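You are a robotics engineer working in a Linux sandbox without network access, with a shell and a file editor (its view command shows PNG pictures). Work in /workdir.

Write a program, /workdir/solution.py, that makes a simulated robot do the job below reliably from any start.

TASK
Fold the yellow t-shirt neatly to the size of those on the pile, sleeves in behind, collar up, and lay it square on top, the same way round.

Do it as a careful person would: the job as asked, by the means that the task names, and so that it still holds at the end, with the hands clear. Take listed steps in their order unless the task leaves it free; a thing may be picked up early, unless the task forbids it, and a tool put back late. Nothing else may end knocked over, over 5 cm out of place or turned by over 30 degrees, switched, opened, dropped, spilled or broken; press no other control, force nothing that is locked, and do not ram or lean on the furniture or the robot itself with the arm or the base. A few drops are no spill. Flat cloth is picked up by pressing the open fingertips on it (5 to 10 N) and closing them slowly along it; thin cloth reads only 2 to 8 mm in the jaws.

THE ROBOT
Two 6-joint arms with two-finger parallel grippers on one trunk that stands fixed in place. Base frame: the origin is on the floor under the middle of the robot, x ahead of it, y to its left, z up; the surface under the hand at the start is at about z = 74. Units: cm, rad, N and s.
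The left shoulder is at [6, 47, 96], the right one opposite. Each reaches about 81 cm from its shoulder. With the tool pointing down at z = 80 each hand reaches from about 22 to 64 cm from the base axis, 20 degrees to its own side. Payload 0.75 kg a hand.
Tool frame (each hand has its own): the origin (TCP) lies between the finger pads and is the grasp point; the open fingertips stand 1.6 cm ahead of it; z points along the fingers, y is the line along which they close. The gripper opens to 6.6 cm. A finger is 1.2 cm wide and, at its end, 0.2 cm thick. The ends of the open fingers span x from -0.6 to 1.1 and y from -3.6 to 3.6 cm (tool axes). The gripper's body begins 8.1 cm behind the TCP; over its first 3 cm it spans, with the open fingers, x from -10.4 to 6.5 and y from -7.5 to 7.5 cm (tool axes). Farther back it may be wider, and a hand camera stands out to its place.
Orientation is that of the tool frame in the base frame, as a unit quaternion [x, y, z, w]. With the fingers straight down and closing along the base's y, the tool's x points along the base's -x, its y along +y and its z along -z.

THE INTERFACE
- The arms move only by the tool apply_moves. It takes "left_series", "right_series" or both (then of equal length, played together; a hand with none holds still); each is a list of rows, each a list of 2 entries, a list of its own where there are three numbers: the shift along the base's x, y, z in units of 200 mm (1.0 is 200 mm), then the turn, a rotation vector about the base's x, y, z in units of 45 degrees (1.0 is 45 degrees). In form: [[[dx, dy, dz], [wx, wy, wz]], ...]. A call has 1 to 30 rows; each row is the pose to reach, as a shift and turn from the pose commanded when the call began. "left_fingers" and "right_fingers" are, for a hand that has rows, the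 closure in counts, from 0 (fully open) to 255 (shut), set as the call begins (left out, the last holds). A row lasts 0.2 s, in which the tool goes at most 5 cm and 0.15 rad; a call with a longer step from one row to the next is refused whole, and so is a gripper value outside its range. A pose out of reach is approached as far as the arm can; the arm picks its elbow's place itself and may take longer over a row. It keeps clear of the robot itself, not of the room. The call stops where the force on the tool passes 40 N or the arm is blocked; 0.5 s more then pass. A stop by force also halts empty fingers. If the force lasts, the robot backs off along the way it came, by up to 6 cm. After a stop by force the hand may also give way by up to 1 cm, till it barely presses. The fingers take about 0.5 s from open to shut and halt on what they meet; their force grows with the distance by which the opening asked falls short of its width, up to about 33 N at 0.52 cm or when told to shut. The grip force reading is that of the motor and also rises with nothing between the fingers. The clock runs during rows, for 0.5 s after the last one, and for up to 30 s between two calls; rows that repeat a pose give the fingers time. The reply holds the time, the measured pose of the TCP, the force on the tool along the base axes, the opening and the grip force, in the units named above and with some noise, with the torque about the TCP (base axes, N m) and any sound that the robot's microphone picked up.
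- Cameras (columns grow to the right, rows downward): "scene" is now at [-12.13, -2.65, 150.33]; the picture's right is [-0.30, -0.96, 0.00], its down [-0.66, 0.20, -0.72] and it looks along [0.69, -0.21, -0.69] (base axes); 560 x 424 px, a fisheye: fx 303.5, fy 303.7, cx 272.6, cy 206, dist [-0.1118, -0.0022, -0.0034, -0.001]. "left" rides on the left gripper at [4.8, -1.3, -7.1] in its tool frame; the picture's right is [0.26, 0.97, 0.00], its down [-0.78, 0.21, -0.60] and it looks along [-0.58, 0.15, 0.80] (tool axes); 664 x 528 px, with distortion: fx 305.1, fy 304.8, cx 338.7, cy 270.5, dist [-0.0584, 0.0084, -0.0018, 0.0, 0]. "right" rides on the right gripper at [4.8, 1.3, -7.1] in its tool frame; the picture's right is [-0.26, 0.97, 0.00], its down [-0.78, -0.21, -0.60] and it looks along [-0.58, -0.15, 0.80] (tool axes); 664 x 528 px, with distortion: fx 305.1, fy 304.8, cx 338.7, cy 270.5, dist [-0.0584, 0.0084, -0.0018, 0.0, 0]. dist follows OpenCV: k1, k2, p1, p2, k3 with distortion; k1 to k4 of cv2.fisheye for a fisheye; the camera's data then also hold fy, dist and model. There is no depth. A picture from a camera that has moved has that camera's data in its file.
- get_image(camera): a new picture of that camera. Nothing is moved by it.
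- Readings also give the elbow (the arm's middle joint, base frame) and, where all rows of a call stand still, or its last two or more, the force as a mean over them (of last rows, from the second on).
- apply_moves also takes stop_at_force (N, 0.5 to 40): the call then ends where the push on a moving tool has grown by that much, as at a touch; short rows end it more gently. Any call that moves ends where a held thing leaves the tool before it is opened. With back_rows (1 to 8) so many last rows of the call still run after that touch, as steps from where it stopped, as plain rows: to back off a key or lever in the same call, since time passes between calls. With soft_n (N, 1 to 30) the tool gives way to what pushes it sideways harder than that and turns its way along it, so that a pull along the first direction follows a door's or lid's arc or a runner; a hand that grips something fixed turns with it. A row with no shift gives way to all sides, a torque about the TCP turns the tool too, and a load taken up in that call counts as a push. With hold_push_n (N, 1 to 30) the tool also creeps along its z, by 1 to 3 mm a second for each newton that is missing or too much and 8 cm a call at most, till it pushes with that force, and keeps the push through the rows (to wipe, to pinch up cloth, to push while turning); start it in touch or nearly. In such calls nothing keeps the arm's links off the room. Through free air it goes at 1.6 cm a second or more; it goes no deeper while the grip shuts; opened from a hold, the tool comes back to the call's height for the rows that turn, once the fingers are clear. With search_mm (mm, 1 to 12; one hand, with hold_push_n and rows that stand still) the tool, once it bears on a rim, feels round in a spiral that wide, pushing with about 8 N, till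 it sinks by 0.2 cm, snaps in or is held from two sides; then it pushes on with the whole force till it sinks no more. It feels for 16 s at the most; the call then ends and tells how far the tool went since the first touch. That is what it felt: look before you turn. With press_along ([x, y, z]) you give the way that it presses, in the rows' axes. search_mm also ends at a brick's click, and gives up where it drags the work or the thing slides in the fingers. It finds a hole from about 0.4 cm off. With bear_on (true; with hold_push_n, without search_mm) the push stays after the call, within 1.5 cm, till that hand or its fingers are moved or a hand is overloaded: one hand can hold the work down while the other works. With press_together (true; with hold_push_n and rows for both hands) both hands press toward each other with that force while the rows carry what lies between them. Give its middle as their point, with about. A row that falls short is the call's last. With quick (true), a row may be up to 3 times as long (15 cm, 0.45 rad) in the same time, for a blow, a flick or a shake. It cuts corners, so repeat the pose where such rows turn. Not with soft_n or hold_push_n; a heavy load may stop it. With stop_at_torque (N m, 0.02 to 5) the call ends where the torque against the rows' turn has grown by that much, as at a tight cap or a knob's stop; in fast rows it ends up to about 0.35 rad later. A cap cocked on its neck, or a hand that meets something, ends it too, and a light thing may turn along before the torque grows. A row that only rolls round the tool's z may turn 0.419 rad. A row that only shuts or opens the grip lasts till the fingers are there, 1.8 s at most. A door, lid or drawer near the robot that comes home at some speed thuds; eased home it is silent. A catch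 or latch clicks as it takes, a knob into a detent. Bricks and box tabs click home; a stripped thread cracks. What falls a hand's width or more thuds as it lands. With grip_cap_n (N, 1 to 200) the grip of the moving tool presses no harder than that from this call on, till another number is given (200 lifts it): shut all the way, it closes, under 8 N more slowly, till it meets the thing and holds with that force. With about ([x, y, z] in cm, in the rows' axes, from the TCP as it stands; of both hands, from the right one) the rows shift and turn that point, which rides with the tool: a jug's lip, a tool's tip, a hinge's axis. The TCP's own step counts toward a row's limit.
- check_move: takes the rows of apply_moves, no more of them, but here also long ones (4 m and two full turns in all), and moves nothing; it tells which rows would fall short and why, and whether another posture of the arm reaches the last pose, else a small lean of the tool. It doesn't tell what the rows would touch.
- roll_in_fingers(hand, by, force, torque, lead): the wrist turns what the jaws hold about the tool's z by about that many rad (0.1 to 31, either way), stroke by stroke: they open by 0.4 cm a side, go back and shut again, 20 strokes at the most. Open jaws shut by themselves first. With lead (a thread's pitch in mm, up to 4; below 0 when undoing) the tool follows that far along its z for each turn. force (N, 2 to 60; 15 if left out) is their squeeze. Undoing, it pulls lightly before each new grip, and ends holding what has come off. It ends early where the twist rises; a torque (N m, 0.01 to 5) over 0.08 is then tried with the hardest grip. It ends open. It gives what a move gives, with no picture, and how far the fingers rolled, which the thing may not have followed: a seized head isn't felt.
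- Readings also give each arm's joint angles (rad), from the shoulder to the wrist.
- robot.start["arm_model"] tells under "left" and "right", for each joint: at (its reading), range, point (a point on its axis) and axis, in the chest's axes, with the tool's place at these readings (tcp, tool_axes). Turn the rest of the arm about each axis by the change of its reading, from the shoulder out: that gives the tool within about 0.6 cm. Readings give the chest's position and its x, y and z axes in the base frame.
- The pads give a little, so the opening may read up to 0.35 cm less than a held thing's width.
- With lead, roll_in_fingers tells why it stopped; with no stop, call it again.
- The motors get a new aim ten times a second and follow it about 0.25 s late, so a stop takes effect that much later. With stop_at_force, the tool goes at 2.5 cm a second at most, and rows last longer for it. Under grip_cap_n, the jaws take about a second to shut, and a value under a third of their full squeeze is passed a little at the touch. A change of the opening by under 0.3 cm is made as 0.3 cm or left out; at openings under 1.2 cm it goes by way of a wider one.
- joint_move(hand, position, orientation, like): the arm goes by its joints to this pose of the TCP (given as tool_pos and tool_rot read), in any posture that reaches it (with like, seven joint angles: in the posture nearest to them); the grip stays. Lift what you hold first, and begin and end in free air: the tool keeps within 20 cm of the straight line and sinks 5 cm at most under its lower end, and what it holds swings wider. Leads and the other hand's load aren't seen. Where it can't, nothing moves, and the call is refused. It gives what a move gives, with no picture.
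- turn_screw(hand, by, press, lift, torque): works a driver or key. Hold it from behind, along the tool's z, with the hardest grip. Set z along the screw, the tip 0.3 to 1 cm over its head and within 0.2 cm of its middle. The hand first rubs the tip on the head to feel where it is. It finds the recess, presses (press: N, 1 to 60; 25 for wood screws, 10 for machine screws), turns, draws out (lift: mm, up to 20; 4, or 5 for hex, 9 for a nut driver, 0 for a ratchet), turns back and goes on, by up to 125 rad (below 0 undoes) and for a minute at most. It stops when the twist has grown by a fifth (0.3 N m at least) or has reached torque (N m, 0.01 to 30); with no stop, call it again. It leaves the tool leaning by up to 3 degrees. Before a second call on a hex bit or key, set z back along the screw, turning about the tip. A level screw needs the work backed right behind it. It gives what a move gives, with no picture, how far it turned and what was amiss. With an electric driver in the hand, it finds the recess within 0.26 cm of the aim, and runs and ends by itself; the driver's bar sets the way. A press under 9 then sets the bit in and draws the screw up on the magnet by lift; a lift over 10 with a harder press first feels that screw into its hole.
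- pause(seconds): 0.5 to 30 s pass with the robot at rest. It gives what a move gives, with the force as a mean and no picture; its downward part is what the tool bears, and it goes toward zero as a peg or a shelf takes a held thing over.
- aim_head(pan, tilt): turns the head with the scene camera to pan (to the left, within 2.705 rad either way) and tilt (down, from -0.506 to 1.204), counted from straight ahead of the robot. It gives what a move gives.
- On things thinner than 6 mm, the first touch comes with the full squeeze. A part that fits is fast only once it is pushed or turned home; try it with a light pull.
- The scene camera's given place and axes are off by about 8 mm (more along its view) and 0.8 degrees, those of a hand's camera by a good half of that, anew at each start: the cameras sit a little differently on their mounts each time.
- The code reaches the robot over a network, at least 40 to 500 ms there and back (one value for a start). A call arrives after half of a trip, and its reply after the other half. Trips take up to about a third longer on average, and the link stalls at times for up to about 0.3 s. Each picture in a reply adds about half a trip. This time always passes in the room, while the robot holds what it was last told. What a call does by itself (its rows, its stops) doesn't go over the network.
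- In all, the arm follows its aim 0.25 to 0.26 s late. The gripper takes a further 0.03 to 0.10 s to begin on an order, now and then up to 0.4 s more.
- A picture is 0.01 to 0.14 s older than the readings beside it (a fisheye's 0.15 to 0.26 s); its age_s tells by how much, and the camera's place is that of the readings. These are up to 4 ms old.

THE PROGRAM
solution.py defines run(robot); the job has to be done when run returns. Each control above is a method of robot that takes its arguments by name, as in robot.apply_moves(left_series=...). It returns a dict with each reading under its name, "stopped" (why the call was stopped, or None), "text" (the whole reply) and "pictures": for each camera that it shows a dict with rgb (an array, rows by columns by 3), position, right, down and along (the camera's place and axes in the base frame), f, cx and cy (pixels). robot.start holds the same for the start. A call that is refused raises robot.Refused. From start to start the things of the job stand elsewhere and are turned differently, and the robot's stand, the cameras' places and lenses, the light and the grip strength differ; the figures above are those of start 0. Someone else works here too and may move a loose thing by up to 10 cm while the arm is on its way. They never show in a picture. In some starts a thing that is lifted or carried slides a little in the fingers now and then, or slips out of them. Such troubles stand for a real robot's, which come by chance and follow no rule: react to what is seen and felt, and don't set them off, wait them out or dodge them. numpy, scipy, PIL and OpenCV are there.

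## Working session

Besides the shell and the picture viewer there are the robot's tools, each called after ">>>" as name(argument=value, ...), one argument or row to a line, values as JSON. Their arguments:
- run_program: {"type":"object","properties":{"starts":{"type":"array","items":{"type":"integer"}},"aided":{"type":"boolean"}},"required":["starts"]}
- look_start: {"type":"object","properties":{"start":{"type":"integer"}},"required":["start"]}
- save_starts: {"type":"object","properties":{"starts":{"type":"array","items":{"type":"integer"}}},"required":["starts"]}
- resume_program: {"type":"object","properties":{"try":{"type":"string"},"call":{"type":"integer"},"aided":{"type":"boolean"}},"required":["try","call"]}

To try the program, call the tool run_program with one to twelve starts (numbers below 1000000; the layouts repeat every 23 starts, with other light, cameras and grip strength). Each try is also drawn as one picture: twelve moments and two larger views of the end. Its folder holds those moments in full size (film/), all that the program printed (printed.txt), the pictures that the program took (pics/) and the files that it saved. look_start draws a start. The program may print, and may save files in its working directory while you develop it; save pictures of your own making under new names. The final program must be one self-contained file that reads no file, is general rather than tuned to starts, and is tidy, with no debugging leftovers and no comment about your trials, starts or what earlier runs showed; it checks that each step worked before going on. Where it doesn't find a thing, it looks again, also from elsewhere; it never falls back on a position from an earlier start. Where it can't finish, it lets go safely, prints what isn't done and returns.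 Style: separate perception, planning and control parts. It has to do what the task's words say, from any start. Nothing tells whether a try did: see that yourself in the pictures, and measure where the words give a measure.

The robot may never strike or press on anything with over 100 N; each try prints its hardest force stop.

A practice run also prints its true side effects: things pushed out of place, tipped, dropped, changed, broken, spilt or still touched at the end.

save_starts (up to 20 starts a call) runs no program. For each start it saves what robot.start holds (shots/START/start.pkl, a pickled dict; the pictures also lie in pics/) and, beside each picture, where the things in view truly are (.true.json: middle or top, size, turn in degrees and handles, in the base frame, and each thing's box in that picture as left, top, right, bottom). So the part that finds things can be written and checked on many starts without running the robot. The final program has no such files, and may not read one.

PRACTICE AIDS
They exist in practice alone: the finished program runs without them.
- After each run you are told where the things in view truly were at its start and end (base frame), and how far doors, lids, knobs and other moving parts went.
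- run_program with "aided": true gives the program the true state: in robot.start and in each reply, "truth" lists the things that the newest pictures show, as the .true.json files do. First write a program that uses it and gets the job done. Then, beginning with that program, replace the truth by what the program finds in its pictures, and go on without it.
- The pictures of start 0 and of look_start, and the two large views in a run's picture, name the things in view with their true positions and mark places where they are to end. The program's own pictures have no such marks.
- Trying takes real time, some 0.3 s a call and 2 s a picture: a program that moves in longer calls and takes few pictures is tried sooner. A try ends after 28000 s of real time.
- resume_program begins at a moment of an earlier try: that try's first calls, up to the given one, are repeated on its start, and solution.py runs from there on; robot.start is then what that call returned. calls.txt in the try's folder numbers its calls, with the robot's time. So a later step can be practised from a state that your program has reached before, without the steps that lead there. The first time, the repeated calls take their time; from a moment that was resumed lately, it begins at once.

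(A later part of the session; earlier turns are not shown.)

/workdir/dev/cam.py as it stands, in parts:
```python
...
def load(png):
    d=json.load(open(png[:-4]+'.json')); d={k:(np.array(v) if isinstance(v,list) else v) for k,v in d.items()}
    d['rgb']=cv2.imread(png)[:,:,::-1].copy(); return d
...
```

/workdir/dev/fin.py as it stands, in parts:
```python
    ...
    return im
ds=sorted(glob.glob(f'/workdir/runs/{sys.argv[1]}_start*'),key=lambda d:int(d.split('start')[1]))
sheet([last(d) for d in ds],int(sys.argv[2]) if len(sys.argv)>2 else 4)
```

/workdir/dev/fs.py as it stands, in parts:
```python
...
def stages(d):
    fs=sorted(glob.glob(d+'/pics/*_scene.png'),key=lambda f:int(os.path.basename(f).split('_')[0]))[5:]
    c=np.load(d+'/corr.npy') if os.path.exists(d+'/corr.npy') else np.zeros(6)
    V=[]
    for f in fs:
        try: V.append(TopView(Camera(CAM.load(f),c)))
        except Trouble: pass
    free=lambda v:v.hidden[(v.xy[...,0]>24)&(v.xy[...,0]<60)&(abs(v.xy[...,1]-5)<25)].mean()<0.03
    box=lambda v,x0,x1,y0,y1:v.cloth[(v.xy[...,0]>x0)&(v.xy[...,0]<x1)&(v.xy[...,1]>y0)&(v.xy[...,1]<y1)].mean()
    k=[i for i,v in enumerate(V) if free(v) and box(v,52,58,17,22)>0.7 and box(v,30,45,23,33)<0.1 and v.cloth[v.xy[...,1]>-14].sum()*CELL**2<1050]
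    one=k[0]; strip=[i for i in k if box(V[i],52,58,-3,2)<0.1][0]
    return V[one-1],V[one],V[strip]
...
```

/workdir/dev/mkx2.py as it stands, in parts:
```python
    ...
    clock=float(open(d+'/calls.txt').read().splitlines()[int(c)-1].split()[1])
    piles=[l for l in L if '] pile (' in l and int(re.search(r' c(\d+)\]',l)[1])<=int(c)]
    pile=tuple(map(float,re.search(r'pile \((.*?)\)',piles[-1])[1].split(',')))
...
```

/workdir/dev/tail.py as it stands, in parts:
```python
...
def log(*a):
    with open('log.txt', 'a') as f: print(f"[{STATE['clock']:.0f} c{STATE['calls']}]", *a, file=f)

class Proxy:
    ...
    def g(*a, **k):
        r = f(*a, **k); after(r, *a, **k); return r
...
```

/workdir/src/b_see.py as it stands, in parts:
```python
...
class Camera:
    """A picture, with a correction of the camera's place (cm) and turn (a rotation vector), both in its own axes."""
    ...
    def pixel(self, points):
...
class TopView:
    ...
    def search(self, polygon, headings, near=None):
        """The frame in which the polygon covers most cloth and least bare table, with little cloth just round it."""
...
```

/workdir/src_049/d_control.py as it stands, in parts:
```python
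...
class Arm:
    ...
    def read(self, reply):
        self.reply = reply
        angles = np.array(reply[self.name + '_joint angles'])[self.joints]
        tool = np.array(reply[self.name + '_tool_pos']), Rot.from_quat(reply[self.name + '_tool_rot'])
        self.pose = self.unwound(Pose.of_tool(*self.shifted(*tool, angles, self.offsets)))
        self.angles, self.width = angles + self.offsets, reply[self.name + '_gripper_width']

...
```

View /workdir/m.png

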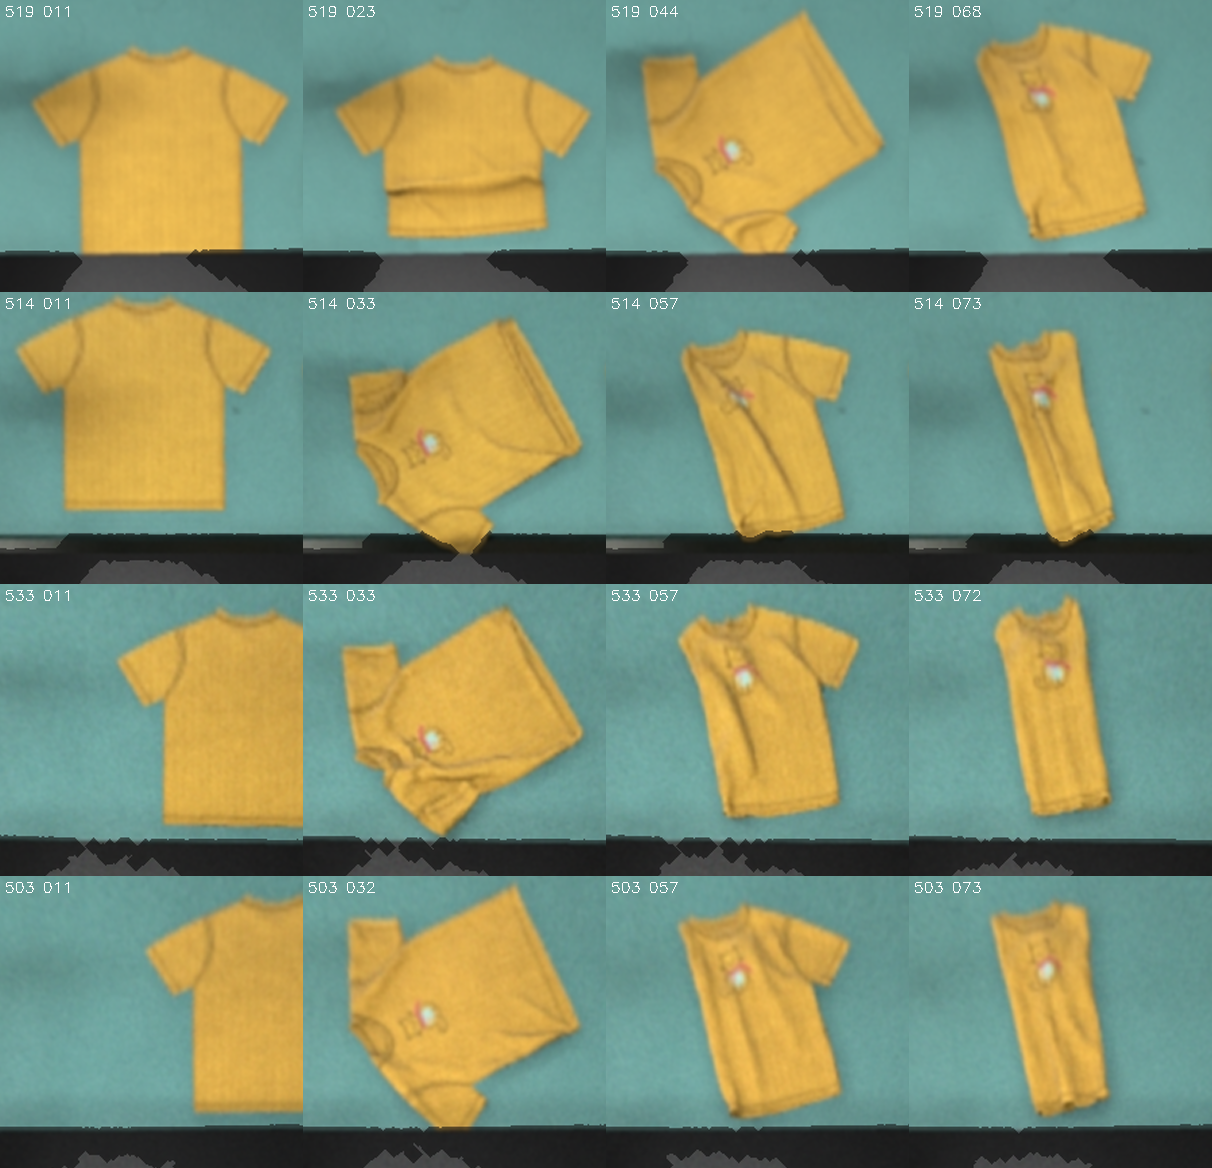

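```bash
cd /workdir; for s in 513 530 533; do echo == $s; grep -E "push|shoved|pile \(|STOP|END|picked Onto" runs/052_start$s/log.txt | cut -c1-330 | sed 's/(the readings are from after the stop); the commanded pose is now the me//' ; done; cat runs/052_start513/printed.txt | tail -20
```

```text
== 513
[31 c21] pile (28.8,-30.8,1) true [ 0.1 -0.2 -0.8] true [ 0.7 -0.9 -3.8]
[189 c97] pile (28.8,-30.8,1) true [ 0.1 -0.2 -0.9] true [ 0.6 -0.9 -3.9]
[189 c97] push way -90 len 8.0 drift 1 turn -5 aside 0.9 side [8.9 0. ]
[206 c106] shoved [ 30.2 -29.9  74.9] -94 aim [ 30.2 -30.   74.9]
[208 c108] pile (28.8,-39.1,-5) true [ 0.  -0.5  0.1] true [0.7 0.2 0.1]
[208 c108] push way 90 len 23.2 drift -3 turn -8 aside 1.1 side [9.1 0. ]
[226 c118] shoved [ 29.1 -33.1  75.7] 80 aim [ 29.  -33.   74.9]
[229 c120] pile (30.3,-23.3,-5) true [ 0.1 -0.2 -1. ] true [ 0.9 -1.1 -2. ]
[229 c120] push way -90 len 11.7 drift 2 turn -3 aside 0.1 side [9.3 1. ]
[246 c129] shoved [ 30.9 -25.7  74.9] -97 aim [ 30.8 -25.8  74.9]
[249 c131] pile (29.8,-34.8,-8) true [ 0.1 -0.6  0.5] true [0.6 0.2 0.5]
[249 c131] push way 90 len 18.8 drift -2 turn -4 aside 0.7 side [ 9.9 -5.1]
[268 c141] shoved [ 29.7 -32.4  75.1] 74 aim [ 29.7 -32.4  74.9]
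[270 c143] pile (33.1,-23.1,-12) true [ 0.1 -0.1 -1.7] true [ 0.3 -1.  -0.7]
[270 c143] push way 90 len 6.9 drift 0 turn 1 aside -0.3 side [ 9.8 -4. ]
[281 c150] shoved [ 32.9 -26.1  74.8] 75 aim [ 32.9 -26.   74.9]
[283 c152] pile (34.9,-16.4,-12) true [ 0.2  0.  -1.1] true [ 0.3 -0.9 -0.1]
[286 c154] pile (34.9,-16.4,-12) true [ 0.2  0.  -1.1] true [ 0.3 -0.9 -0.1]
[297 c159] picked OntoPile True 0.59 0.49
[320 c174] push way -90 len 28.7 drift -2 turn 2 aside 0.3 side [8.9 0. ]
[336 c184] shoved [ 32.4 -25.4  74.6] -101 aim [ 32.5 -25.2  74.9]
[339 c186] pile (30.3,-35.8,-14) true [0.1 0.7 0.8] true [0.2 1.3 1.8]
[339 c186] push way -90 len 13.3 drift 0 turn 5 aside -0.7 side [10.6  3.1]
[353 c195] shoved [ 28.8 -38.2  74.8] -96 aim [ 28.6 -38.3  74.9]
[355 c197] pile (28.5,-49.6,-7) true [-0.1  1.5  0. ] true [0.2 2.2 1. ]
[355 c197] push way 90 len 18.5 drift 1 turn 8 aside -0.8 side [9.1 0. ]
[374 c207] shoved [ 29.8 -46.8  75. ] 88 aim [ 29.8 -46.8  74.9]
[376 c209] pile (28.7,-37.8,1) true [0.1 0.7 1. ] true [ 0.6 -0.2 -0. ]
[376 c209] push way 90 len 6.7 drift -0 turn -0 aside 0.0 side [ 9.  -2.7]
[387 c216] shoved [ 28.3 -39.9  75. ] 87 aim [ 28.8 -40.1  74.9]
[389 c218] pile (27.7,-30.4,-1) true [0.2 0.4 1.2] true [ 0.6 -0.6  1.2]
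[393 c220] pile (28.1,-32.2,1) true [-0.2  2.2 -1.3] true [ 0.2  1.2 -1.3]
[398 c225] pile (27.7,-30.4,-1) true [0.2 0.4 1.2] true [ 0.6 -0.6  1.2]
[398 c225] END neck [9.3 0.1] centre [-1.4  0. ] corners [ 8.5  8.5 -9.8  7.5 -9.9 -7.   8.5 -8.7] hem [ 3.3  2.9  3.5 -5.7] top 82.4
== 530
[33 c21] pile (33.3,-38.7,-2) true [ 0.3 -0.2  0.1] true [ 0.8 -0.9 -2.9]
[143 c78] pile (33.3,-38.7,-2) true [ 0.3 -0.2  0.1] true [ 0.8 -0.9 -2.9]
[143 c78] push way 90 len 19.0 drift 0 turn 3 aside -0.3 side [9.1 0. ]
[154 c85] STOP stopped in row 3 (right hand): the force on the tool passed its limit at 40 N  l [ 38.5  39.5 104.3] e[ 0.5 -0.5  2.3] y18 l2 w5.04 | r [ 33.6 -40.9  75. ] e[0. 0. 0.] y89 l0 w6.6
[155 c86] shoved [ 33.6 -40.9  75. ] 89 aim [ 33.9 -35.4  74.9]
[157 c88] pile (32.8,-31.2,2) true [ 0.2 -0.2 -1.1] true [ 0.8 -1.3 -2.1]
[157 c88] push way 90 len 15.2 drift -1 turn -8 aside 1.1 side [ 9.7 -3. ]
[170 c96] shoved [ 31.2 -30.9  75.1] 85 aim [ 31.4 -31.   74.9]
[172 c98] pile (33.5,-21.2,-3) true [ 0.3 -0.1  0.4] true [ 0.7 -1.1 -1.6]
[172 c98] push way 90 len 2.7 drift 0 turn 0 aside -0.0 side [ 9.8 -2. ]
[182 c104] shoved [ 33.2 -28.4  74.9] 84 aim [ 33.1 -28.3  74.9]
[184 c106] pile (33.9,-18.5,-4) true [ 0.2 -0.1 -0.3] true [ 0.8 -1.  -1.3]
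[188 c108] pile (33.9,-18.5,-4) true [ 0.2 -0.1 -0.3] true [ 0.8 -1.  -1.3]
[198 c113] picked OntoPile True 0.61 0.5
[222 c128] push way -90 len 19.8 drift 0 turn 2 aside -0.2 side [8.9 0. ]
[236 c137] shoved [ 33.5 -22.3  75. ] -93 aim [ 33.5 -22.5  74.9]
[239 c139] pile (32.5,-32.1,-9) true [ 0.3 -0.1  2. ] true [0.9 0.7 2. ]
[239 c139] push way -90 len 7.0 drift 6 turn 9 aside -3.1 side [9.8 6.4]
[251 c146] shoved [ 29.9 -29.1  74.9] -83 aim [ 29.6 -29.3  74.9]
[253 c148] pile (33.0,-39.5,3) true [0.2 0.6 0.5] true [ 1.1  1.7 -0.5]
[257 c150] pile (35.0,-39.2,5) true [-1.7  0.4 -0.6] true [-0.8  1.4 -1.6]
[263 c155] pile (33.0,-39.5,4) true [0.2 0.6 0.5] true [ 1.1  1.7 -0.5]
[263 c155] END neck [10.3 -0.7] centre [-0.5  0.5] corners [ 9.1  8.5 -9.9  7.1 -9.3 -7.2  8.7 -9.1] hem [ 6.1  5.1  6.5 -1.5] top 81.8
== 533
[16 c11] pile (35.2,-41.2,-4) true [ 0.6 -0.4 -0.8] true [ 1.1 -1.1 -2.8]
[20 c12] STOP right hand : row 14 (row 14: the arm would meet the robot's body; short by 0.5 cm and 0.0 rad) l [26.2  8.1 74.8] e[0. 0. 0.] y-91 l1 w2.98 | r [ 25.5 -19.   74.9] e[0. 0. 0.] y90 l1 w2.94
[118 c61] pile (35.2,-41.2,-4) true [ 0.6 -0.4 -0.7] true [ 1.1 -1.1 -2.7]
[118 c61] push way 90 len 22.9 drift 0 turn 6 aside -0.5 side [9.1 0. ]
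[128 c67] STOP stopped in row 3 (right hand): the force on the tool passed its limit at 40 N  l [ 38.2  39.5 103.9] e[ 0.2 -0.5  1.9] y14 l2 w5.02 | r [ 35.5 -45.8  75. ] e[0. 0. 0.] y87 l0 w6.56
[130 c68] shoved [ 35.5 -45.8  75. ] 87 aim [ 36.1 -35.4  74.9]
[132 c70] pile (35.1,-35.7,-1) true [ 0.5 -0.4 -0.6] true [ 1.  -1.4 -1.6]
[132 c70] push way 90 len 18.0 drift 0 turn 0 aside -0.0 side [10.1 -1.2]
[145 c78] shoved [ 35.  -34.1  75. ] 87 aim [ 35.1 -34.1  74.9]
[147 c80] pile (35.9,-24.2,0) true [ 0.4 -0.2 -0.1] true [ 1.1 -1.3 -2.1]
[147 c80] push way 90 len 6.3 drift 0 turn 0 aside -0.0 side [ 9.9 -3.2]
[159 c87] shoved [ 35.9 -27.9  75. ] 87 aim [ 36.  -27.8  74.9]
[161 c89] pile (35.9,-18.1,0) true [ 0.4 -0.1 -0.3] true [ 1.1 -1.2 -1.3]
[164 c91] pile (35.9,-18.1,0) true [ 0.4 -0.1 -0.4] true [ 1.1 -1.2 -1.4]
[175 c96] picked OntoPile True 0.54 0.67
[199 c111] push way -90 len 22.8 drift -0 turn -3 aside 0.2 side [8.9 0. ]
[214 c120] shoved [ 36.3 -23.7  74.9] -91 aim [ 36.3 -24.   74.9]
[216 c122] pile (35.3,-34.1,-6) true [0.4 0.2 1. ] true [1.  1.1 2. ]
[216 c122] push way -90 len 6.8 drift 1 turn 2 aside -0.6 side [10.4  4.7]
[229 c129] shoved [ 35.1 -30.2  75. ] -90 aim [ 35.  -30.4  74.9]
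[231 c131] pile (35.0,-40.7,-4) true [0.4 0.5 1.2] true [1.2 1.3 1.2]
[235 c133] pile (37.2,-41.0,-2) true [-1.8  0.7 -0.8] true [-1.1  1.5 -0.8]
[240 c138] pile (35.0,-40.7,-4) true [0.4 0.5 1. ] true [1.1 1.3 1. ]
[240 c138] END neck [ 9.7 -1.2] centre [-1.   0.2] corners [-9.7  7.  -9.1 -7.  10.2 -6.3  9.1  8.2] hem [ 3.6  5.   4.6 -6. ] top 82.6
```

```bash
cd /workdir; sed -n 78,88p runs/052_start530/calls.txt | cut -c1-400; echo; sed -n 60,70p runs/052_start533/calls.txt | cut -c1-400; ls runs/052_start530/film runs/052_start530/pics | head -80; cat runs/052_start530/printed.txt
```

```text
78 142.9 s get_image
79 146.1 s apply_moves
80 147.8 s apply_moves
81 148.7 s apply_moves
82 149.8 s apply_moves
83 151.1 s apply_moves
84 152.5 s apply_moves
85 153.6 s apply_moves
86 155.3 s apply_moves
87 157.3 s apply_moves
88 157.4 s get_image

60 117.8 s apply_moves
61 118.0 s get_image
62 121.4 s apply_moves
63 123.1 s apply_moves
64 124.0 s apply_moves
65 125.2 s apply_moves
66 126.5 s apply_moves
67 127.8 s apply_moves
68 129.5 s apply_moves
69 131.6 s apply_moves
70 131.8 s get_image
runs/052_start530/film:
00_0s.png
01_12s.png
02_37s.png
03_59s.png
04_73s.png
05_107s.png
06_127s.png
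07_167s.png
08_188s.png
09_207s.png
10_254s.png
11_263s.png

runs/052_start530/pics:
000_left.json
000_left.png
000_right.json
000_right.png
000_scene.json
000_scene.png
003_scene.json
003_scene.png
005_scene.json
005_scene.png
007_scene.json
007_scene.png
009_scene.json
009_scene.png
011_scene.json
011_scene.png
013_scene.json
013_scene.png
023_scene.json
023_scene.png
025_scene.json
025_scene.png
040_scene.json
040_scene.png
045_scene.json
045_scene.png
047_scene.json
047_scene.png
064_scene.json
064_scene.png
070_scene.json
070_scene.png
072_scene.json
072_scene.png
094_scene.json
094_scene.png
105_scene.json
105_scene.png
116_scene.json
116_scene.png
125_scene.json
125_scene.png
127_scene.json
127_scene.png
129_scene.json
129_scene.png
134_scene.json
134_scene.png
137_scene.json
137_scene.png
139_scene.json
139_scene.png
142_scene.json
142_scene.png
147_scene.json
147_scene.png
159_scene.json
159_scene.png
169_scene.json
169_scene.png
171_right.json
171_right.png
174_right.json
174_right.png
176_scene.json
```

```bash
cd /workdir; cat dev/vt.py; cat > dev/h6.py <<'EOF'
"""h6.py run n : the scene picture at 'hang n'"""
from vt import *
import os,re
ims=[]
for d in sorted(glob.glob(f'/workdir/runs/{sys.argv[1]}_start*')):
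    L=open(d+'/log.txt').read().splitlines()
    c=int(re.search(r' c(\d+)\]',[l for l in L if '] hang '+sys.argv[2] in l][-1])[1])
    fs=sorted(glob.glob(d+'/pics/*_scene.png'),key=lambda f:int(os.path.basename(f).split('_')[0]))
    k=sum('get_image' in l for l in open(d+'/calls.txt').read().splitlines()[:c])
    f=fs[k]; im=cv2.imread(f); cam=Camera(CAM.load(f))
    P={'1':[44,12,86],'3':[50,-16,90],'4':[50,-16,90],'6':[40,-16,80]}[sys.argv[2]]
    x,y=cam.pixel(np.array(P,float)).astype(int)
    im=cv2.resize(im[y-60:y+60,x-60:x+60],None,fx=3,fy=3,interpolation=cv2.INTER_CUBIC)
    im=np.clip(im*1.3,0,255).astype(np.uint8)
    cv2.putText(im,d[-3:],(4,20),0,0.7,(255,255,255),1); ims.append(im)
cv2.imwrite('/workdir/m.png',np.vstack([np.hstack(ims[i:i+4]) for i in range(0,12,4)]))
EOF
python dev/h6.py 052 6
```

```text
import sys, json, glob, time, pickle
sys.path.insert(0,'/workdir/dev')
import cam as CAM
for _f in sorted(glob.glob('/workdir/src/[a-e]_*.py')): exec(compile(open(_f).read(),_f,'exec'))
np.set_printoptions(precision=2, suppress=True, linewidth=200)
def draw(view, curves=(), box=(14,72,-30,40), s=2, text=''):
    im=view.rgb[:,:,::-1].clip(0,255).astype(np.uint8).copy(); im[view.hidden]//=2
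    im=cv2.resize(im,None,fx=s,fy=s,interpolation=cv2.INTER_CUBIC)
    for c,col in curves:
        for p in np.atleast_2d(c): cv2.circle(im,(int(round(((p[1]-GRID_Y[0])/CELL+0.5)*s-0.5)),int(round(((p[0]-GRID_X[0])/CELL+0.5)*s-0.5))),0 if len(np.atleast_2d(c))>8 else 3,col,-1)
    i0,i1,j0,j1=[int((a-b)/CELL*s) for a,b in zip(box,(GRID_X[0],GRID_X[0],GRID_Y[0],GRID_Y[0]))]
    im=im[i0:i1,j0:j1][::-1,::-1].copy(); cv2.putText(im,text,(4,16),0,0.5,(255,255,255),1); return im
def sheet(ims,cols,out='/workdir/m.png'):
    ims=list(ims)
    while len(ims)%cols: ims.append(ims[0]*0)
    cv2.imwrite(out,np.vstack([np.hstack(ims[i:i+cols]) for i in range(0,len(ims),cols)]))
```

View /workdir/m.png

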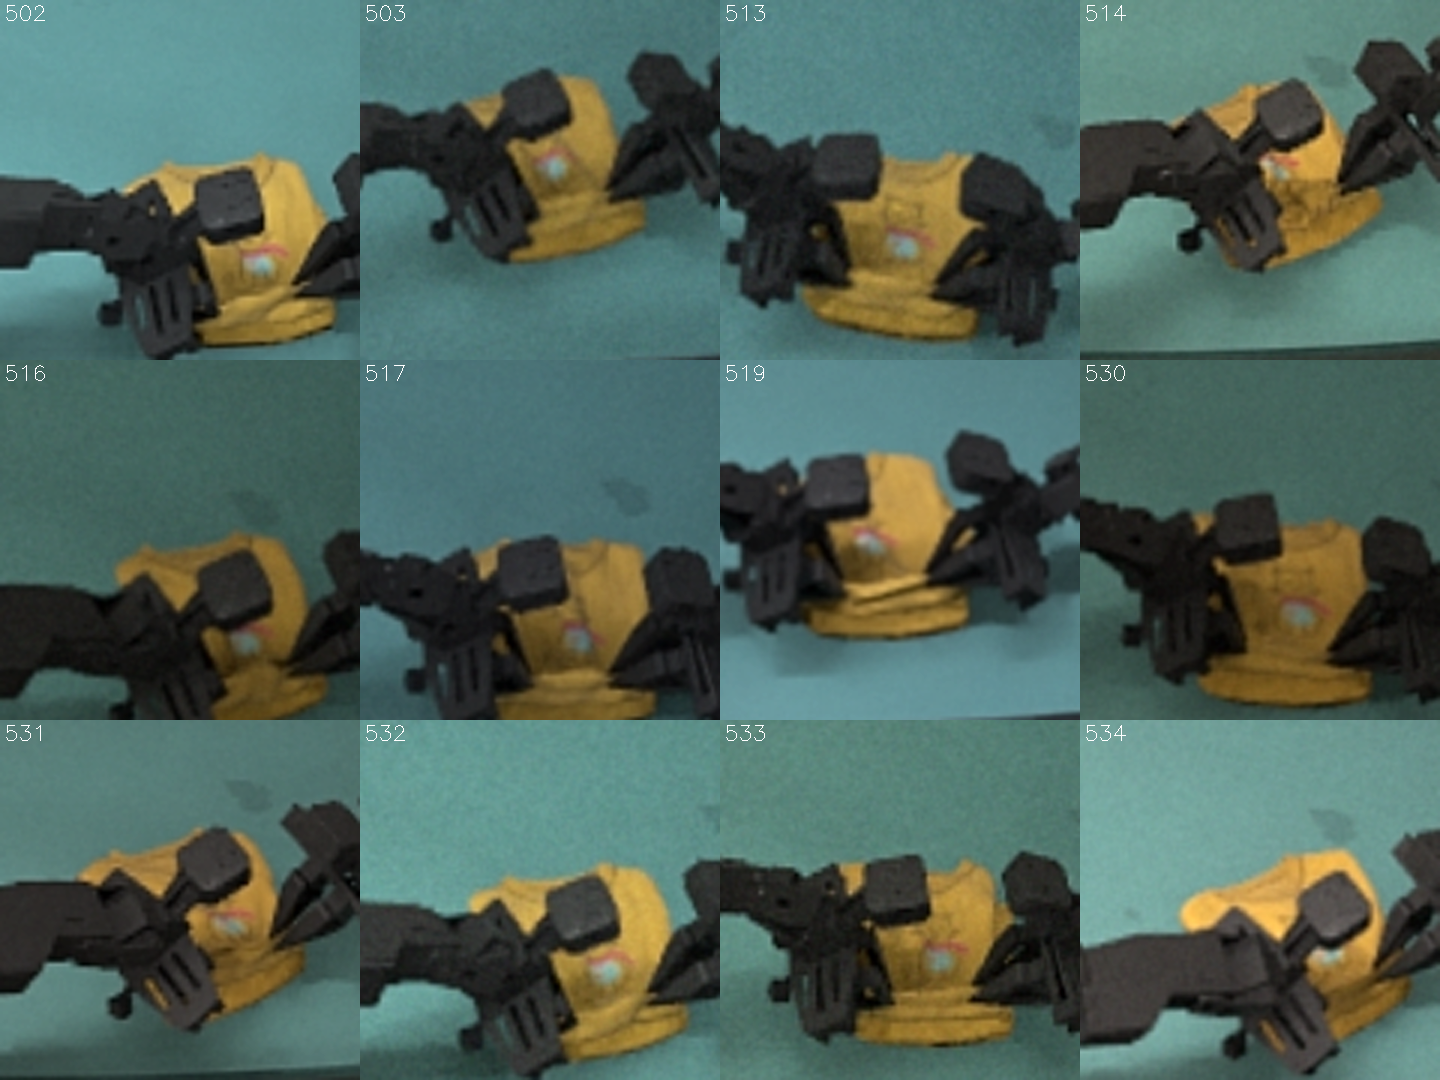

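```bash
cd /workdir; cat > dev/hg.py <<'EOF'
import sys,re,glob,numpy as np
np.set_printoptions(precision=2,suppress=True,linewidth=200)
num=lambda s:np.array(list(map(float,s.split())))
R=[]
for d in sorted(sum((glob.glob(f'/workdir/runs/{r}_start*') for r in sys.argv[1:]),[])):
    L=open(d+'/log.txt').read().splitlines(); V=int([l for l in L if '] variant' in l][0].split()[3])
    i=max(k for k,l in enumerate(L) if 'picked OntoPile' in l); p=[l for l in L[:i] if '] pinch' in l][-1]
    zl,zr=[num(x)[2] for x in re.findall(r'[lr] \[(.*?)\] e',p)]
    row=[int(d[-3:]),V,zl-zr]
    for n in '1346':
        h=[l for l in L if '] hang '+n in l][-1]; z=h.split(' z ')[1].split()[:2]; P=[num(x) for x in re.findall(r'\[([^c\]]*?)\]',h)]
        row+=[float(z[0])-float(z[1])-(zl-zr),P[5][1],(P[1][1]+P[2][1])/2]
    for tag in ('packet','END'):
        pk=[l for l in L if '] '+tag in l][0]; g=lambda k:num(re.search(k+r' \[(.*?)\]',pk)[1]); row+=[g('neck')[1],g('hem')[1::2].mean()]
    R.append(row)
R=np.array(R); print('start V dzp | h1 dz neck hem | h3 | h4 | h6 | laid neck hem | end neck hem')
for r in R: print('%d %2d '%tuple(r[:2])+' '.join(('| ' if i in(1,4,7,10,13,15) else '')+'%5.1f'%x for i,x in enumerate(r[2:])))
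print('mean  ',' '.join(('| ' if i in(1,4,7,10,13,15) else '')+'%5.1f'%x for i,x in enumerate(R[:,2:].mean(0))))
print('sd    ',' '.join(('| ' if i in(1,4,7,10,13,15) else '')+'%5.1f'%x for i,x in enumerate(R[:,2:].std(0))))
for name,y in (('common laid',(R[:,15]+R[:,16])/2),('common h6',(R[:,13]+R[:,14])/2),('common h1',(R[:,4]+R[:,5])/2),('common h4',(R[:,10]+R[:,11])/2)):
    print(name,y.mean(),y.std(),[round(np.corrcoef(y,x)[0,1],2) for x in (R[:,2],R[:,3],R[:,3]+R[:,2],R[:,9],R[:,9]+R[:,2],R[:,12])])
EOF
python dev/hg.py 052; cat dev/pp.py | head -30; python - <<'EOF'
import json,glob
for s in range(23):
    t=json.load(open(glob.glob(f'/workdir/shots/{s}/pics/*scene.true.json')[0]))
    t=t if isinstance(t,list) else t.get('things',t)
    print(s,[(x['name'][:12],[round(c,1) for c in x['centre'][:2]],round(x.get('yaw',0))) for x in t])
EOF
```

```text
start V dzp | h1 dz neck hem | h3 | h4 | h6 | laid neck hem | end neck hem
502  5  -0.2 |   0.7   0.1   1.5 |  -1.2  -2.1  -0.4 |   0.0  -1.1   0.1 |  -0.2  -0.3   0.4 |   0.4   1.1 |   0.4   0.6
503  4   0.3 |   0.2   1.4   0.2 |  -1.3  -1.4  -1.6 |   0.7   2.0  -0.8 |  -0.7   0.6  -1.1 |   1.6  -0.3 |   1.4  -0.6
513  0   0.1 |   0.6  -0.8  -0.6 |  -1.1  -2.2  -1.8 |   0.3  -1.2  -1.4 |  -0.1  -0.3  -1.9 |   0.5  -1.2 |   0.1  -1.4
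514  6   0.0 |   0.6   2.2  -0.9 |  -1.1  -1.1  -2.8 |   0.0   1.3  -1.8 |  -0.6   1.0  -1.4 |   2.5   0.2 |   2.6   0.2
516  1  -0.2 |   0.8   0.8   0.2 |  -1.3  -2.5  -2.0 |   0.0  -0.6  -1.6 |   0.3  -1.0  -1.5 |  -0.0  -0.6 |  -0.3  -0.9
517  2   0.0 |   1.2   0.8   1.0 |  -1.1  -1.7  -1.0 |   0.2  -0.0  -0.4 |   0.2  -0.5   0.5 |   0.4   1.3 |   0.1   1.0
519  3  -0.5 |   0.9   4.2   0.5 |  -0.9   1.4  -1.3 |   0.2   3.1  -0.7 |  -0.5   3.1  -0.8 |   3.6  -0.2 |   4.4  -0.0
530  7   0.3 |  -0.1  -0.8   2.5 |  -1.2  -2.9   0.4 |   0.2  -0.6   1.3 |   0.5  -1.3   1.5 |  -0.1   2.4 |  -0.7   1.8
531  8   0.1 |   0.8  -0.3   0.4 |  -0.9  -2.3  -0.8 |  -0.2  -1.6  -0.3 |   0.1  -2.2  -0.5 |  -0.9   0.4 |  -1.1   0.2
532  9  -0.5 |  -0.2  -1.9  -0.1 |  -0.9  -3.1  -1.9 |   0.0  -1.8  -1.1 |  -0.1  -1.1  -0.8 |   0.3   0.2 |  -0.3  -0.4
533 10   0.3 |   0.6  -1.3   0.8 |  -0.7  -3.3  -1.5 |  -0.3  -2.7  -1.1 |  -0.3  -1.4  -0.8 |  -0.5  -0.0 |  -1.2  -0.5
534 11   0.3 |   1.2   1.9  -0.7 |  -1.2  -0.8  -1.6 |   0.5   1.3  -1.0 |  -0.7  -0.3  -1.1 |   0.9   0.1 |   0.5  -0.5
mean    -0.0 |   0.6   0.5   0.4 |  -1.1  -1.8  -1.4 |   0.1  -0.2  -0.7 |  -0.2  -0.3  -0.7 |   0.7   0.3 |   0.5  -0.0
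sd       0.3 |   0.4   1.7   0.9 |   0.2   1.2   0.8 |   0.3   1.7   0.8 |   0.4   1.3   0.9 |   1.2   0.9 |   1.6   0.8
common laid 0.5020833333333334 0.667353162167945 [np.float64(-0.23), np.float64(-0.01), np.float64(-0.13), np.float64(0.3), np.float64(0.04), np.float64(-0.27)]
common h6 -0.4791666666666667 0.7088600982485112 [np.float64(-0.29), np.float64(0.07), np.float64(-0.1), np.float64(0.32), np.float64(0.01), np.float64(-0.22)]
common h1 0.4645833333333333 0.8399192876236514 [np.float64(-0.14), np.float64(0.37), np.float64(0.23), np.float64(0.29), np.float64(0.09), np.float64(-0.19)]
common h4 -0.44583333333333325 0.883166257784393 [np.float64(-0.01), np.float64(0.12), np.float64(0.1), np.float64(0.65), np.float64(0.39), np.float64(-0.29)]
exec(open("vt.py").read())
C=pickle.load(open('calib.pkl','rb'))
sides={0: (10.2, 0), 90: (9.1, 0), 180: (9.8, 0), -90: (8.9, 0)}
for s in range(23):
    st=pickle.load(open(f'/workdir/shots/{s}/start.pkl','rb')); arms={h:Arm(h,st) for h in HANDS}
    T=C[s][1]; tp=max(T[1:],key=lambda t:t['centre'][2]); home=Frame(tp['centre'][:2],wrap(tp['yaw']+90)); P=home; out=[]
    for name,mis in (('in',lambda p:OntoPile.misplacement(arms,p)),('back',lambda p:np.abs(home.offset(p))/[1,1,4]-1.6)):
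        for c in range(8):
            if mis(P).max()<0.3*max(0,c-2): break
            t=time.process_time(); push=plan_push(arms['right'],P,mis,sides)
            if push is None: out.append('None'); break
            tr=push.length if push.length<14 else min(18,.65*push.length); P=push.pile_after(tr); out.append(f'{push.way}:{tr:.0f}')
        out.append(f'-> ({P.origin[0]:.1f},{P.origin[1]:.1f},{P.heading:.0f}) {mis(P).max():.1f} |')
    print(s,f'({home.origin[0]:.1f},{home.origin[1]:.1f},{home.heading:.0f})',*out)
0 [('yellow t-shi', [50.6, -11.0], 0), ('folded yello', [45.3, -44.9], -90), ('folded yello', [45.9, -45.5], -93)]
1 [('yellow t-shi', [40.6, -6.0], 0), ('folded yello', [33.6, -38.9], -92), ('folded yello', [34.1, -39.6], -95)]
2 [('yellow t-shi', [50.6, 9.0], 0), ('folded yello', [44.1, -27.0], -72), ('folded yello', [44.8, -27.1], -74)]
3 [('yellow t-shi', [45.6, -6.0], 0), ('folded yello', [41.4, -41.6], -72), ('folded yello', [42.2, -41.7], -75)]
4 [('yellow t-shi', [45.6, -6.0], 0), ('folded yello', [35.7, -41.7], -95), ('folded yello', [36.2, -42.4], -97)]
5 [('yellow t-shi', [45.6, 9.0], 0), ('folded yello', [39.4, -26.5], -60), ('folded yello', [40.1, -26.8], -63)]
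6 [('yellow t-shi', [45.6, 4.0], 0), ('folded yello', [36.8, -29.3], -95), ('folded yello', [37.2, -30.0], -98)]
7 [('yellow t-shi', [40.6, -1.0], 0), ('folded yello', [28.9, -31.0], -90), ('folded yello', [29.5, -31.7], -93)]
8 [('yellow t-shi', [50.5, 13.2], 0), ('folded yello', [49.7, -25.7], -83), ('folded yello', [50.4, -26.0], -86)]
9 [('yellow t-shi', [45.6, 4.0], 0), ('folded yello', [39.4, -30.7], -120), ('folded yello', [39.0, -31.4], -122)]
10 [('yellow t-shi', [41.4, 14.4], 0), ('folded yello', [34.7, -26.8], -81), ('folded yello', [35.4, -27.0], -83)]
11 [('yellow t-shi', [40.0, 14.1], 0), ('folded yello', [31.2, -26.0], -78), ('folded yello', [31.9, -26.2], -81)]
12 [('yellow t-shi', [45.6, -11.0], 0), ('folded yello', [35.1, -45.9], -90), ('folded yello', [35.7, -46.5], -93)]
13 [('yellow t-shi', [40.6, 9.0], 0), ('folded yello', [39.4, -27.5], -100), ('folded yello', [39.7, -28.3], -103)]
14 [('yellow t-shi', [43.6, 1.4], 0), ('folded yello', [37.9, -38.7], -100), ('folded yello', [38.2, -39.5], -103)]
15 [('yellow t-shi', [40.6, -1.0], 0), ('folded yello', [34.6, -37.1], -109), ('folded yello', [34.6, -38.0], -111)]
16 [('yellow t-shi', [40.6, -1.0], 0), ('folded yello', [37.6, -36.7], -94), ('folded yello', [38.1, -37.4], -97)]
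17 [('yellow t-shi', [40.6, 4.0], 0), ('folded yello', [31.8, -30.3], -96), ('folded yello', [32.2, -31.0], -99)]
18 [('yellow t-shi', [45.6, -6.0], 0), ('folded yello', [42.5, -41.5], -76), ('folded yello', [43.2, -41.6], -79)]
19 [('yellow t-shi', [46.6, -4.7], 0), ('folded yello', [35.5, -45.0], -96), ('folded yello', [35.9, -45.7], -99)]
20 [('yellow t-shi', [45.6, -11.0], 0), ('folded yello', [46.9, -47.7], -92), ('folded yello', [47.4, -48.4], -94)]
21 [('yellow t-shi', [45.6, 4.0], 0), ('folded yello', [35.4, -27.4], -100), ('folded yello', [35.7, -28.2], -103)]
22 [('yellow t-shi', [50.6, -11.0], 0), ('folded yello', [49.2, -47.7], -78), ('folded yello', [49.9, -47.9], -80)]
```

```bash
cd /workdir; grep -c spread runs/052_start*/log.txt; grep -h -B1 -A2 spread runs/052_start*/log.txt | cut -c1-170 | head -60; for s in 514 517 531; do echo == $s; grep -E "push way|pile \(" runs/052_start$s/log.txt | cut -c1-100; done
```

```text
runs/052_start502/log.txt:0
runs/052_start503/log.txt:0
runs/052_start513/log.txt:0
runs/052_start514/log.txt:0
runs/052_start516/log.txt:0
runs/052_start517/log.txt:1
runs/052_start519/log.txt:0
runs/052_start530/log.txt:1
runs/052_start531/log.txt:3
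runs/052_start532/log.txt:0
runs/052_start533/log.txt:0
runs/052_start534/log.txt:0
[112 c62] pinch l [59.8  8.4 74.8] e[0. 0. 0.] y14 l40 w0.32 | r [29.3  3.5 74.2] e[0. 0. 0.] y193 l7 w0.53
[115 c64] spread ['left']
[120 c67] pinch l [59.5  8.1 74.8] e[0. 0. 0.] y14 l40 w0.41 | r [29.4  3.6 74.2] e[ 0.1  0.1 -0. ] y193 l7 w0.51
[120 c68] picked SecondSide True 0.39 0.46
--
[117 c62] pinch l [59.6  8.6 75. ] e[0. 0. 0.] y17 l42 w0.47 | r [29.1  3.1 74.1] e[0. 0. 0.] y196 l6 w0.65
[122 c66] spread ['left']
[127 c69] pinch l [59.4  8.3 75. ] e[0. 0. 0.] y17 l42 w0.34 | r [29.2  3.2 74.8] e[0.1 0.1 0.3] y196 l7 w0.34
[128 c70] picked SecondSide True 0.34 0.34
--
[102 c52] pinch l [59.8  8.1 75.1] e[0. 0. 0.] y14 l42 w0.33 | r [29.6  3.8 74.2] e[0. 0. 0.] y194 l7 w0.5
[105 c54] spread ['left']
[110 c57] pinch l [59.6  7.7 75. ] e[0. 0. 0.] y15 l43 w0.33 | r [29.6  3.8 74.2] e[0. 0. 0.] y194 l7 w0.47
[113 c59] spread ['left']
[118 c62] pinch l [59.1  7.6 75.1] e[0. 0. 0.] y15 l43 w0.47 | r [29.6  3.8 74.1] e[ 0.  0. -0.] y194 l7 w0.47
[119 c63] picked SecondSide True 0.42 0.45
--
[161 c87] pinch l [42.6 14.6 75. ] e[0. 0. 0.] y-79 l42 w0.57 | r [44.2  9.6 74.9] e[0. 0. 0.] y96 l46 w0.4
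[163 c89] spread ['right']
[168 c92] pinch l [42.7 14.6 75. ] e[ 0. -0. -0.] y-79 l42 w0.57 | r [44.2 10.  74.9] e[0. 0. 0.] y96 l46 w0.5
[170 c93] picked OntoPile True 0.55 0.5
== 514
[15 c11] pile (49.4,-25.5,7) true [ 0.3 -0.2 -0.1] true [ 1.  -0.6 -3.1]
[115 c61] pile (49.4,-25.5,7) true [ 0.3 -0.3 -0.2] true [ 1.  -0.6 -3.2]
[115 c61] push way 90 len 9.1 drift 7 turn 18 aside -4.6 side [9.1 0. ]
[131 c71] pile (45.9,-15.3,19) true [ 0.2 -0.2 -0.6] true [ 0.9 -0.6 -3.6]
[131 c71] push way -90 len 19.2 drift -1 turn 3 aside -0.1 side [8.9 0. ]
[152 c83] pile (49.3,-27.8,16) true [ 0.1 -0.5 -0.7] true [ 1.2  0.6 -0.7]
[152 c83] push way 90 len 11.2 drift 3 turn 10 aside -2.0 side [9.8 6.8]
[172 c94] pile (44.3,-18.2,34) true [-0.1 -0.3 -1. ] true [ 0.9 -1.5 -4. ]
[172 c94] push way 90 len 9.3 drift -0 turn -4 aside 0.8 side [10.2 -1.6]
[187 c104] pile (39.7,-10.4,30) true [-0.  -0.1 -0.8] true [ 1.1 -1.3 -3.8]
[187 c104] push way -90 len 8.9 drift -0 turn -5 aside 0.9 side [9.6 4.8]
[207 c115] pile (43.8,-17.7,25) true [-0.1 -0.8  0.5] true [1.3 0.1 0.5]
[210 c117] pile (43.8,-17.7,25) true [-0.1 -0.8  0.4] true [1.3 0.1 0.4]
[243 c137] push way -90 len 20.1 drift 1 turn -10 aside 0.7 side [8.9 0. ]
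[261 c148] pile (47.9,-30.4,9) true [ 0.1 -1.   1. ] true [1.6 0.9 4. ]
[261 c148] push way -90 len 17.1 drift 1 turn -3 aside 0.1 side [9.8 9. ]
[276 c158] pile (49.7,-41.5,6) true [ 0.  -0.9  1.6] true [1.7 1.  3.6]
[276 c158] push way 90 len 16.4 drift -3 turn -1 aside 0.6 side [9.1 0. ]
[295 c169] pile (49.6,-29.9,4) true [ 0.1 -0.8 -1.2] true [ 1.3 -1.4  0.8]
[295 c169] push way 90 len 4.8 drift -0 turn 1 aside -0.5 side [10.6  2. ]
[308 c178] pile (49.6,-25.1,6) true [ 0.1 -0.8 -1.3] true [ 1.3 -1.4 -0.3]
[312 c180] pile (51.4,-24.9,10) true [-1.8 -0.7 -4.9] true [-0.6 -1.4 -3.9]
[319 c185] pile (49.6,-25.1,6) true [ 0.1 -0.8 -1.3] true [ 1.3 -1.5 -0.3]
== 517
[31 c21] pile (31.1,-26.0,12) true [ 0.1 -0.  -0.3] true [ 0.8 -0.4 -3.3]
[134 c76] pile (31.1,-26.0,12) true [ 0.1 -0.  -0.4] true [ 0.8 -0.4 -3.4]
[134 c76] push way -90 len 8.8 drift 2 turn -8 aside 1.4 side [8.9 0. ]
[152 c87] pile (33.4,-35.2,6) true [ 0.  -0.2 -0. ] true [ 0.8  1.1 -1. ]
[152 c87] push way 90 len 16.8 drift -2 turn -10 aside 1.3 side [9.1 0. ]
[170 c98] pile (32.3,-23.2,5) true [ 0.  -0.  -0.1] true [ 0.8 -0.9 -2.1]
[170 c98] push way 90 len 5.9 drift -6 turn -7 aside 3.0 side [10.1 -5.1]
[183 c107] pile (32.3,-17.4,-0) true [ 0.   0.1 -0.6] true [ 1.  -0.9 -1.6]
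[186 c109] pile (32.3,-17.4,-0) true [ 0.   0.1 -0.6] true [ 1.  -0.9 -1.6]
[219 c129] push way -90 len 8.9 drift -7 turn 11 aside -1.0 side [8.9 0. ]
[234 c139] pile (33.0,-27.5,13) true [0.2 1.  0.1] true [ 1.2  2.1 -1.9]
[234 c139] push way -90 len 12.9 drift -2 turn 1 aside 0.1 side [10.7 -2.7]
[249 c150] pile (36.0,-41.0,15) true [ 0.2  1.6 -2.8] true [ 1.4  3.  -1.8]
[249 c150] push way 90 len 16.0 drift 2 turn -1 aside -0.3 side [9.1 0. ]
[268 c161] pile (32.3,-30.9,17) true [0.2 0.4 2.8] true [ 1.7 -0.2  0.8]
[268 c161] push way 90 len 5.5 drift 0 turn -3 aside 1.0 side [ 9.5 -2.9]
[280 c170] pile (30.8,-25.6,16) true [0.3 0.4 0.9] true [ 1.8 -0.2 -0.1]
[283 c172] pile (30.2,-25.6,15) true [0.8 0.3 1.8] true [ 2.3 -0.3  0.8]
[288 c177] pile (30.8,-25.6,16) true [0.3 0.4 0.8] true [ 1.7 -0.2 -0.2]
== 531
[16 c11] pile (43.6,-26.8,19) true [ 0.4 -0.3 -0.7] true [ 1.  -0.6 -2.7]
[133 c71] pile (43.6,-26.8,19) true [ 0.4 -0.3 -0.7] true [ 1.  -0.6 -2.7]
[133 c71] push way 90 len 8.4 drift 0 turn 0 aside -0.0 side [9.1 0. ]
[148 c81] pile (40.0,-17.9,27) true [ 0.3 -0.2 -0.7] true [ 0.8 -1.  -2.7]
[152 c83] pile (40.0,-17.9,27) true [ 0.3 -0.2 -0.7] true [ 0.8 -1.  -2.7]
[193 c108] push way -90 len 10.0 drift 0 turn -6 aside 1.1 side [8.9 0. ]
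[210 c118] pile (44.8,-28.3,22) true [ 0.4  0.3 -0.8] true [ 1.1  1.4 -0.8]
[210 c118] push way 90 len 2.2 drift 2 turn -1 aside 0.8 side [9.1 0. ]
[226 c127] pile (43.1,-25.7,28) true [ 0.4 -0.  -0.6] true [ 1.   0.3 -2.6]
[226 c127] push way -90 len 9.3 drift -0 turn -4 aside 0.8 side [10.3 -1.1]
[246 c138] pile (47.4,-34.1,25) true [ 0.5  0.5 -1.4] true [ 1.1  1.5 -2.4]
[246 c138] push way 90 len 8.6 drift 1 turn -5 aside 0.8 side [10.  -6.9]
[265 c149] pile (43.8,-26.1,21) true [ 0.5 -0.2 -0.9] true [ 1.3 -0.8 -0.9]
[269 c151] pile (44.6,-26.3,12) true [-0.3  0.3  7.9] true [ 0.7 -0.2  7.9]
[276 c156] pile (43.8,-26.1,21) true [ 0.5 -0.2 -0.9] true [ 1.3 -0.8 -0.9]
```

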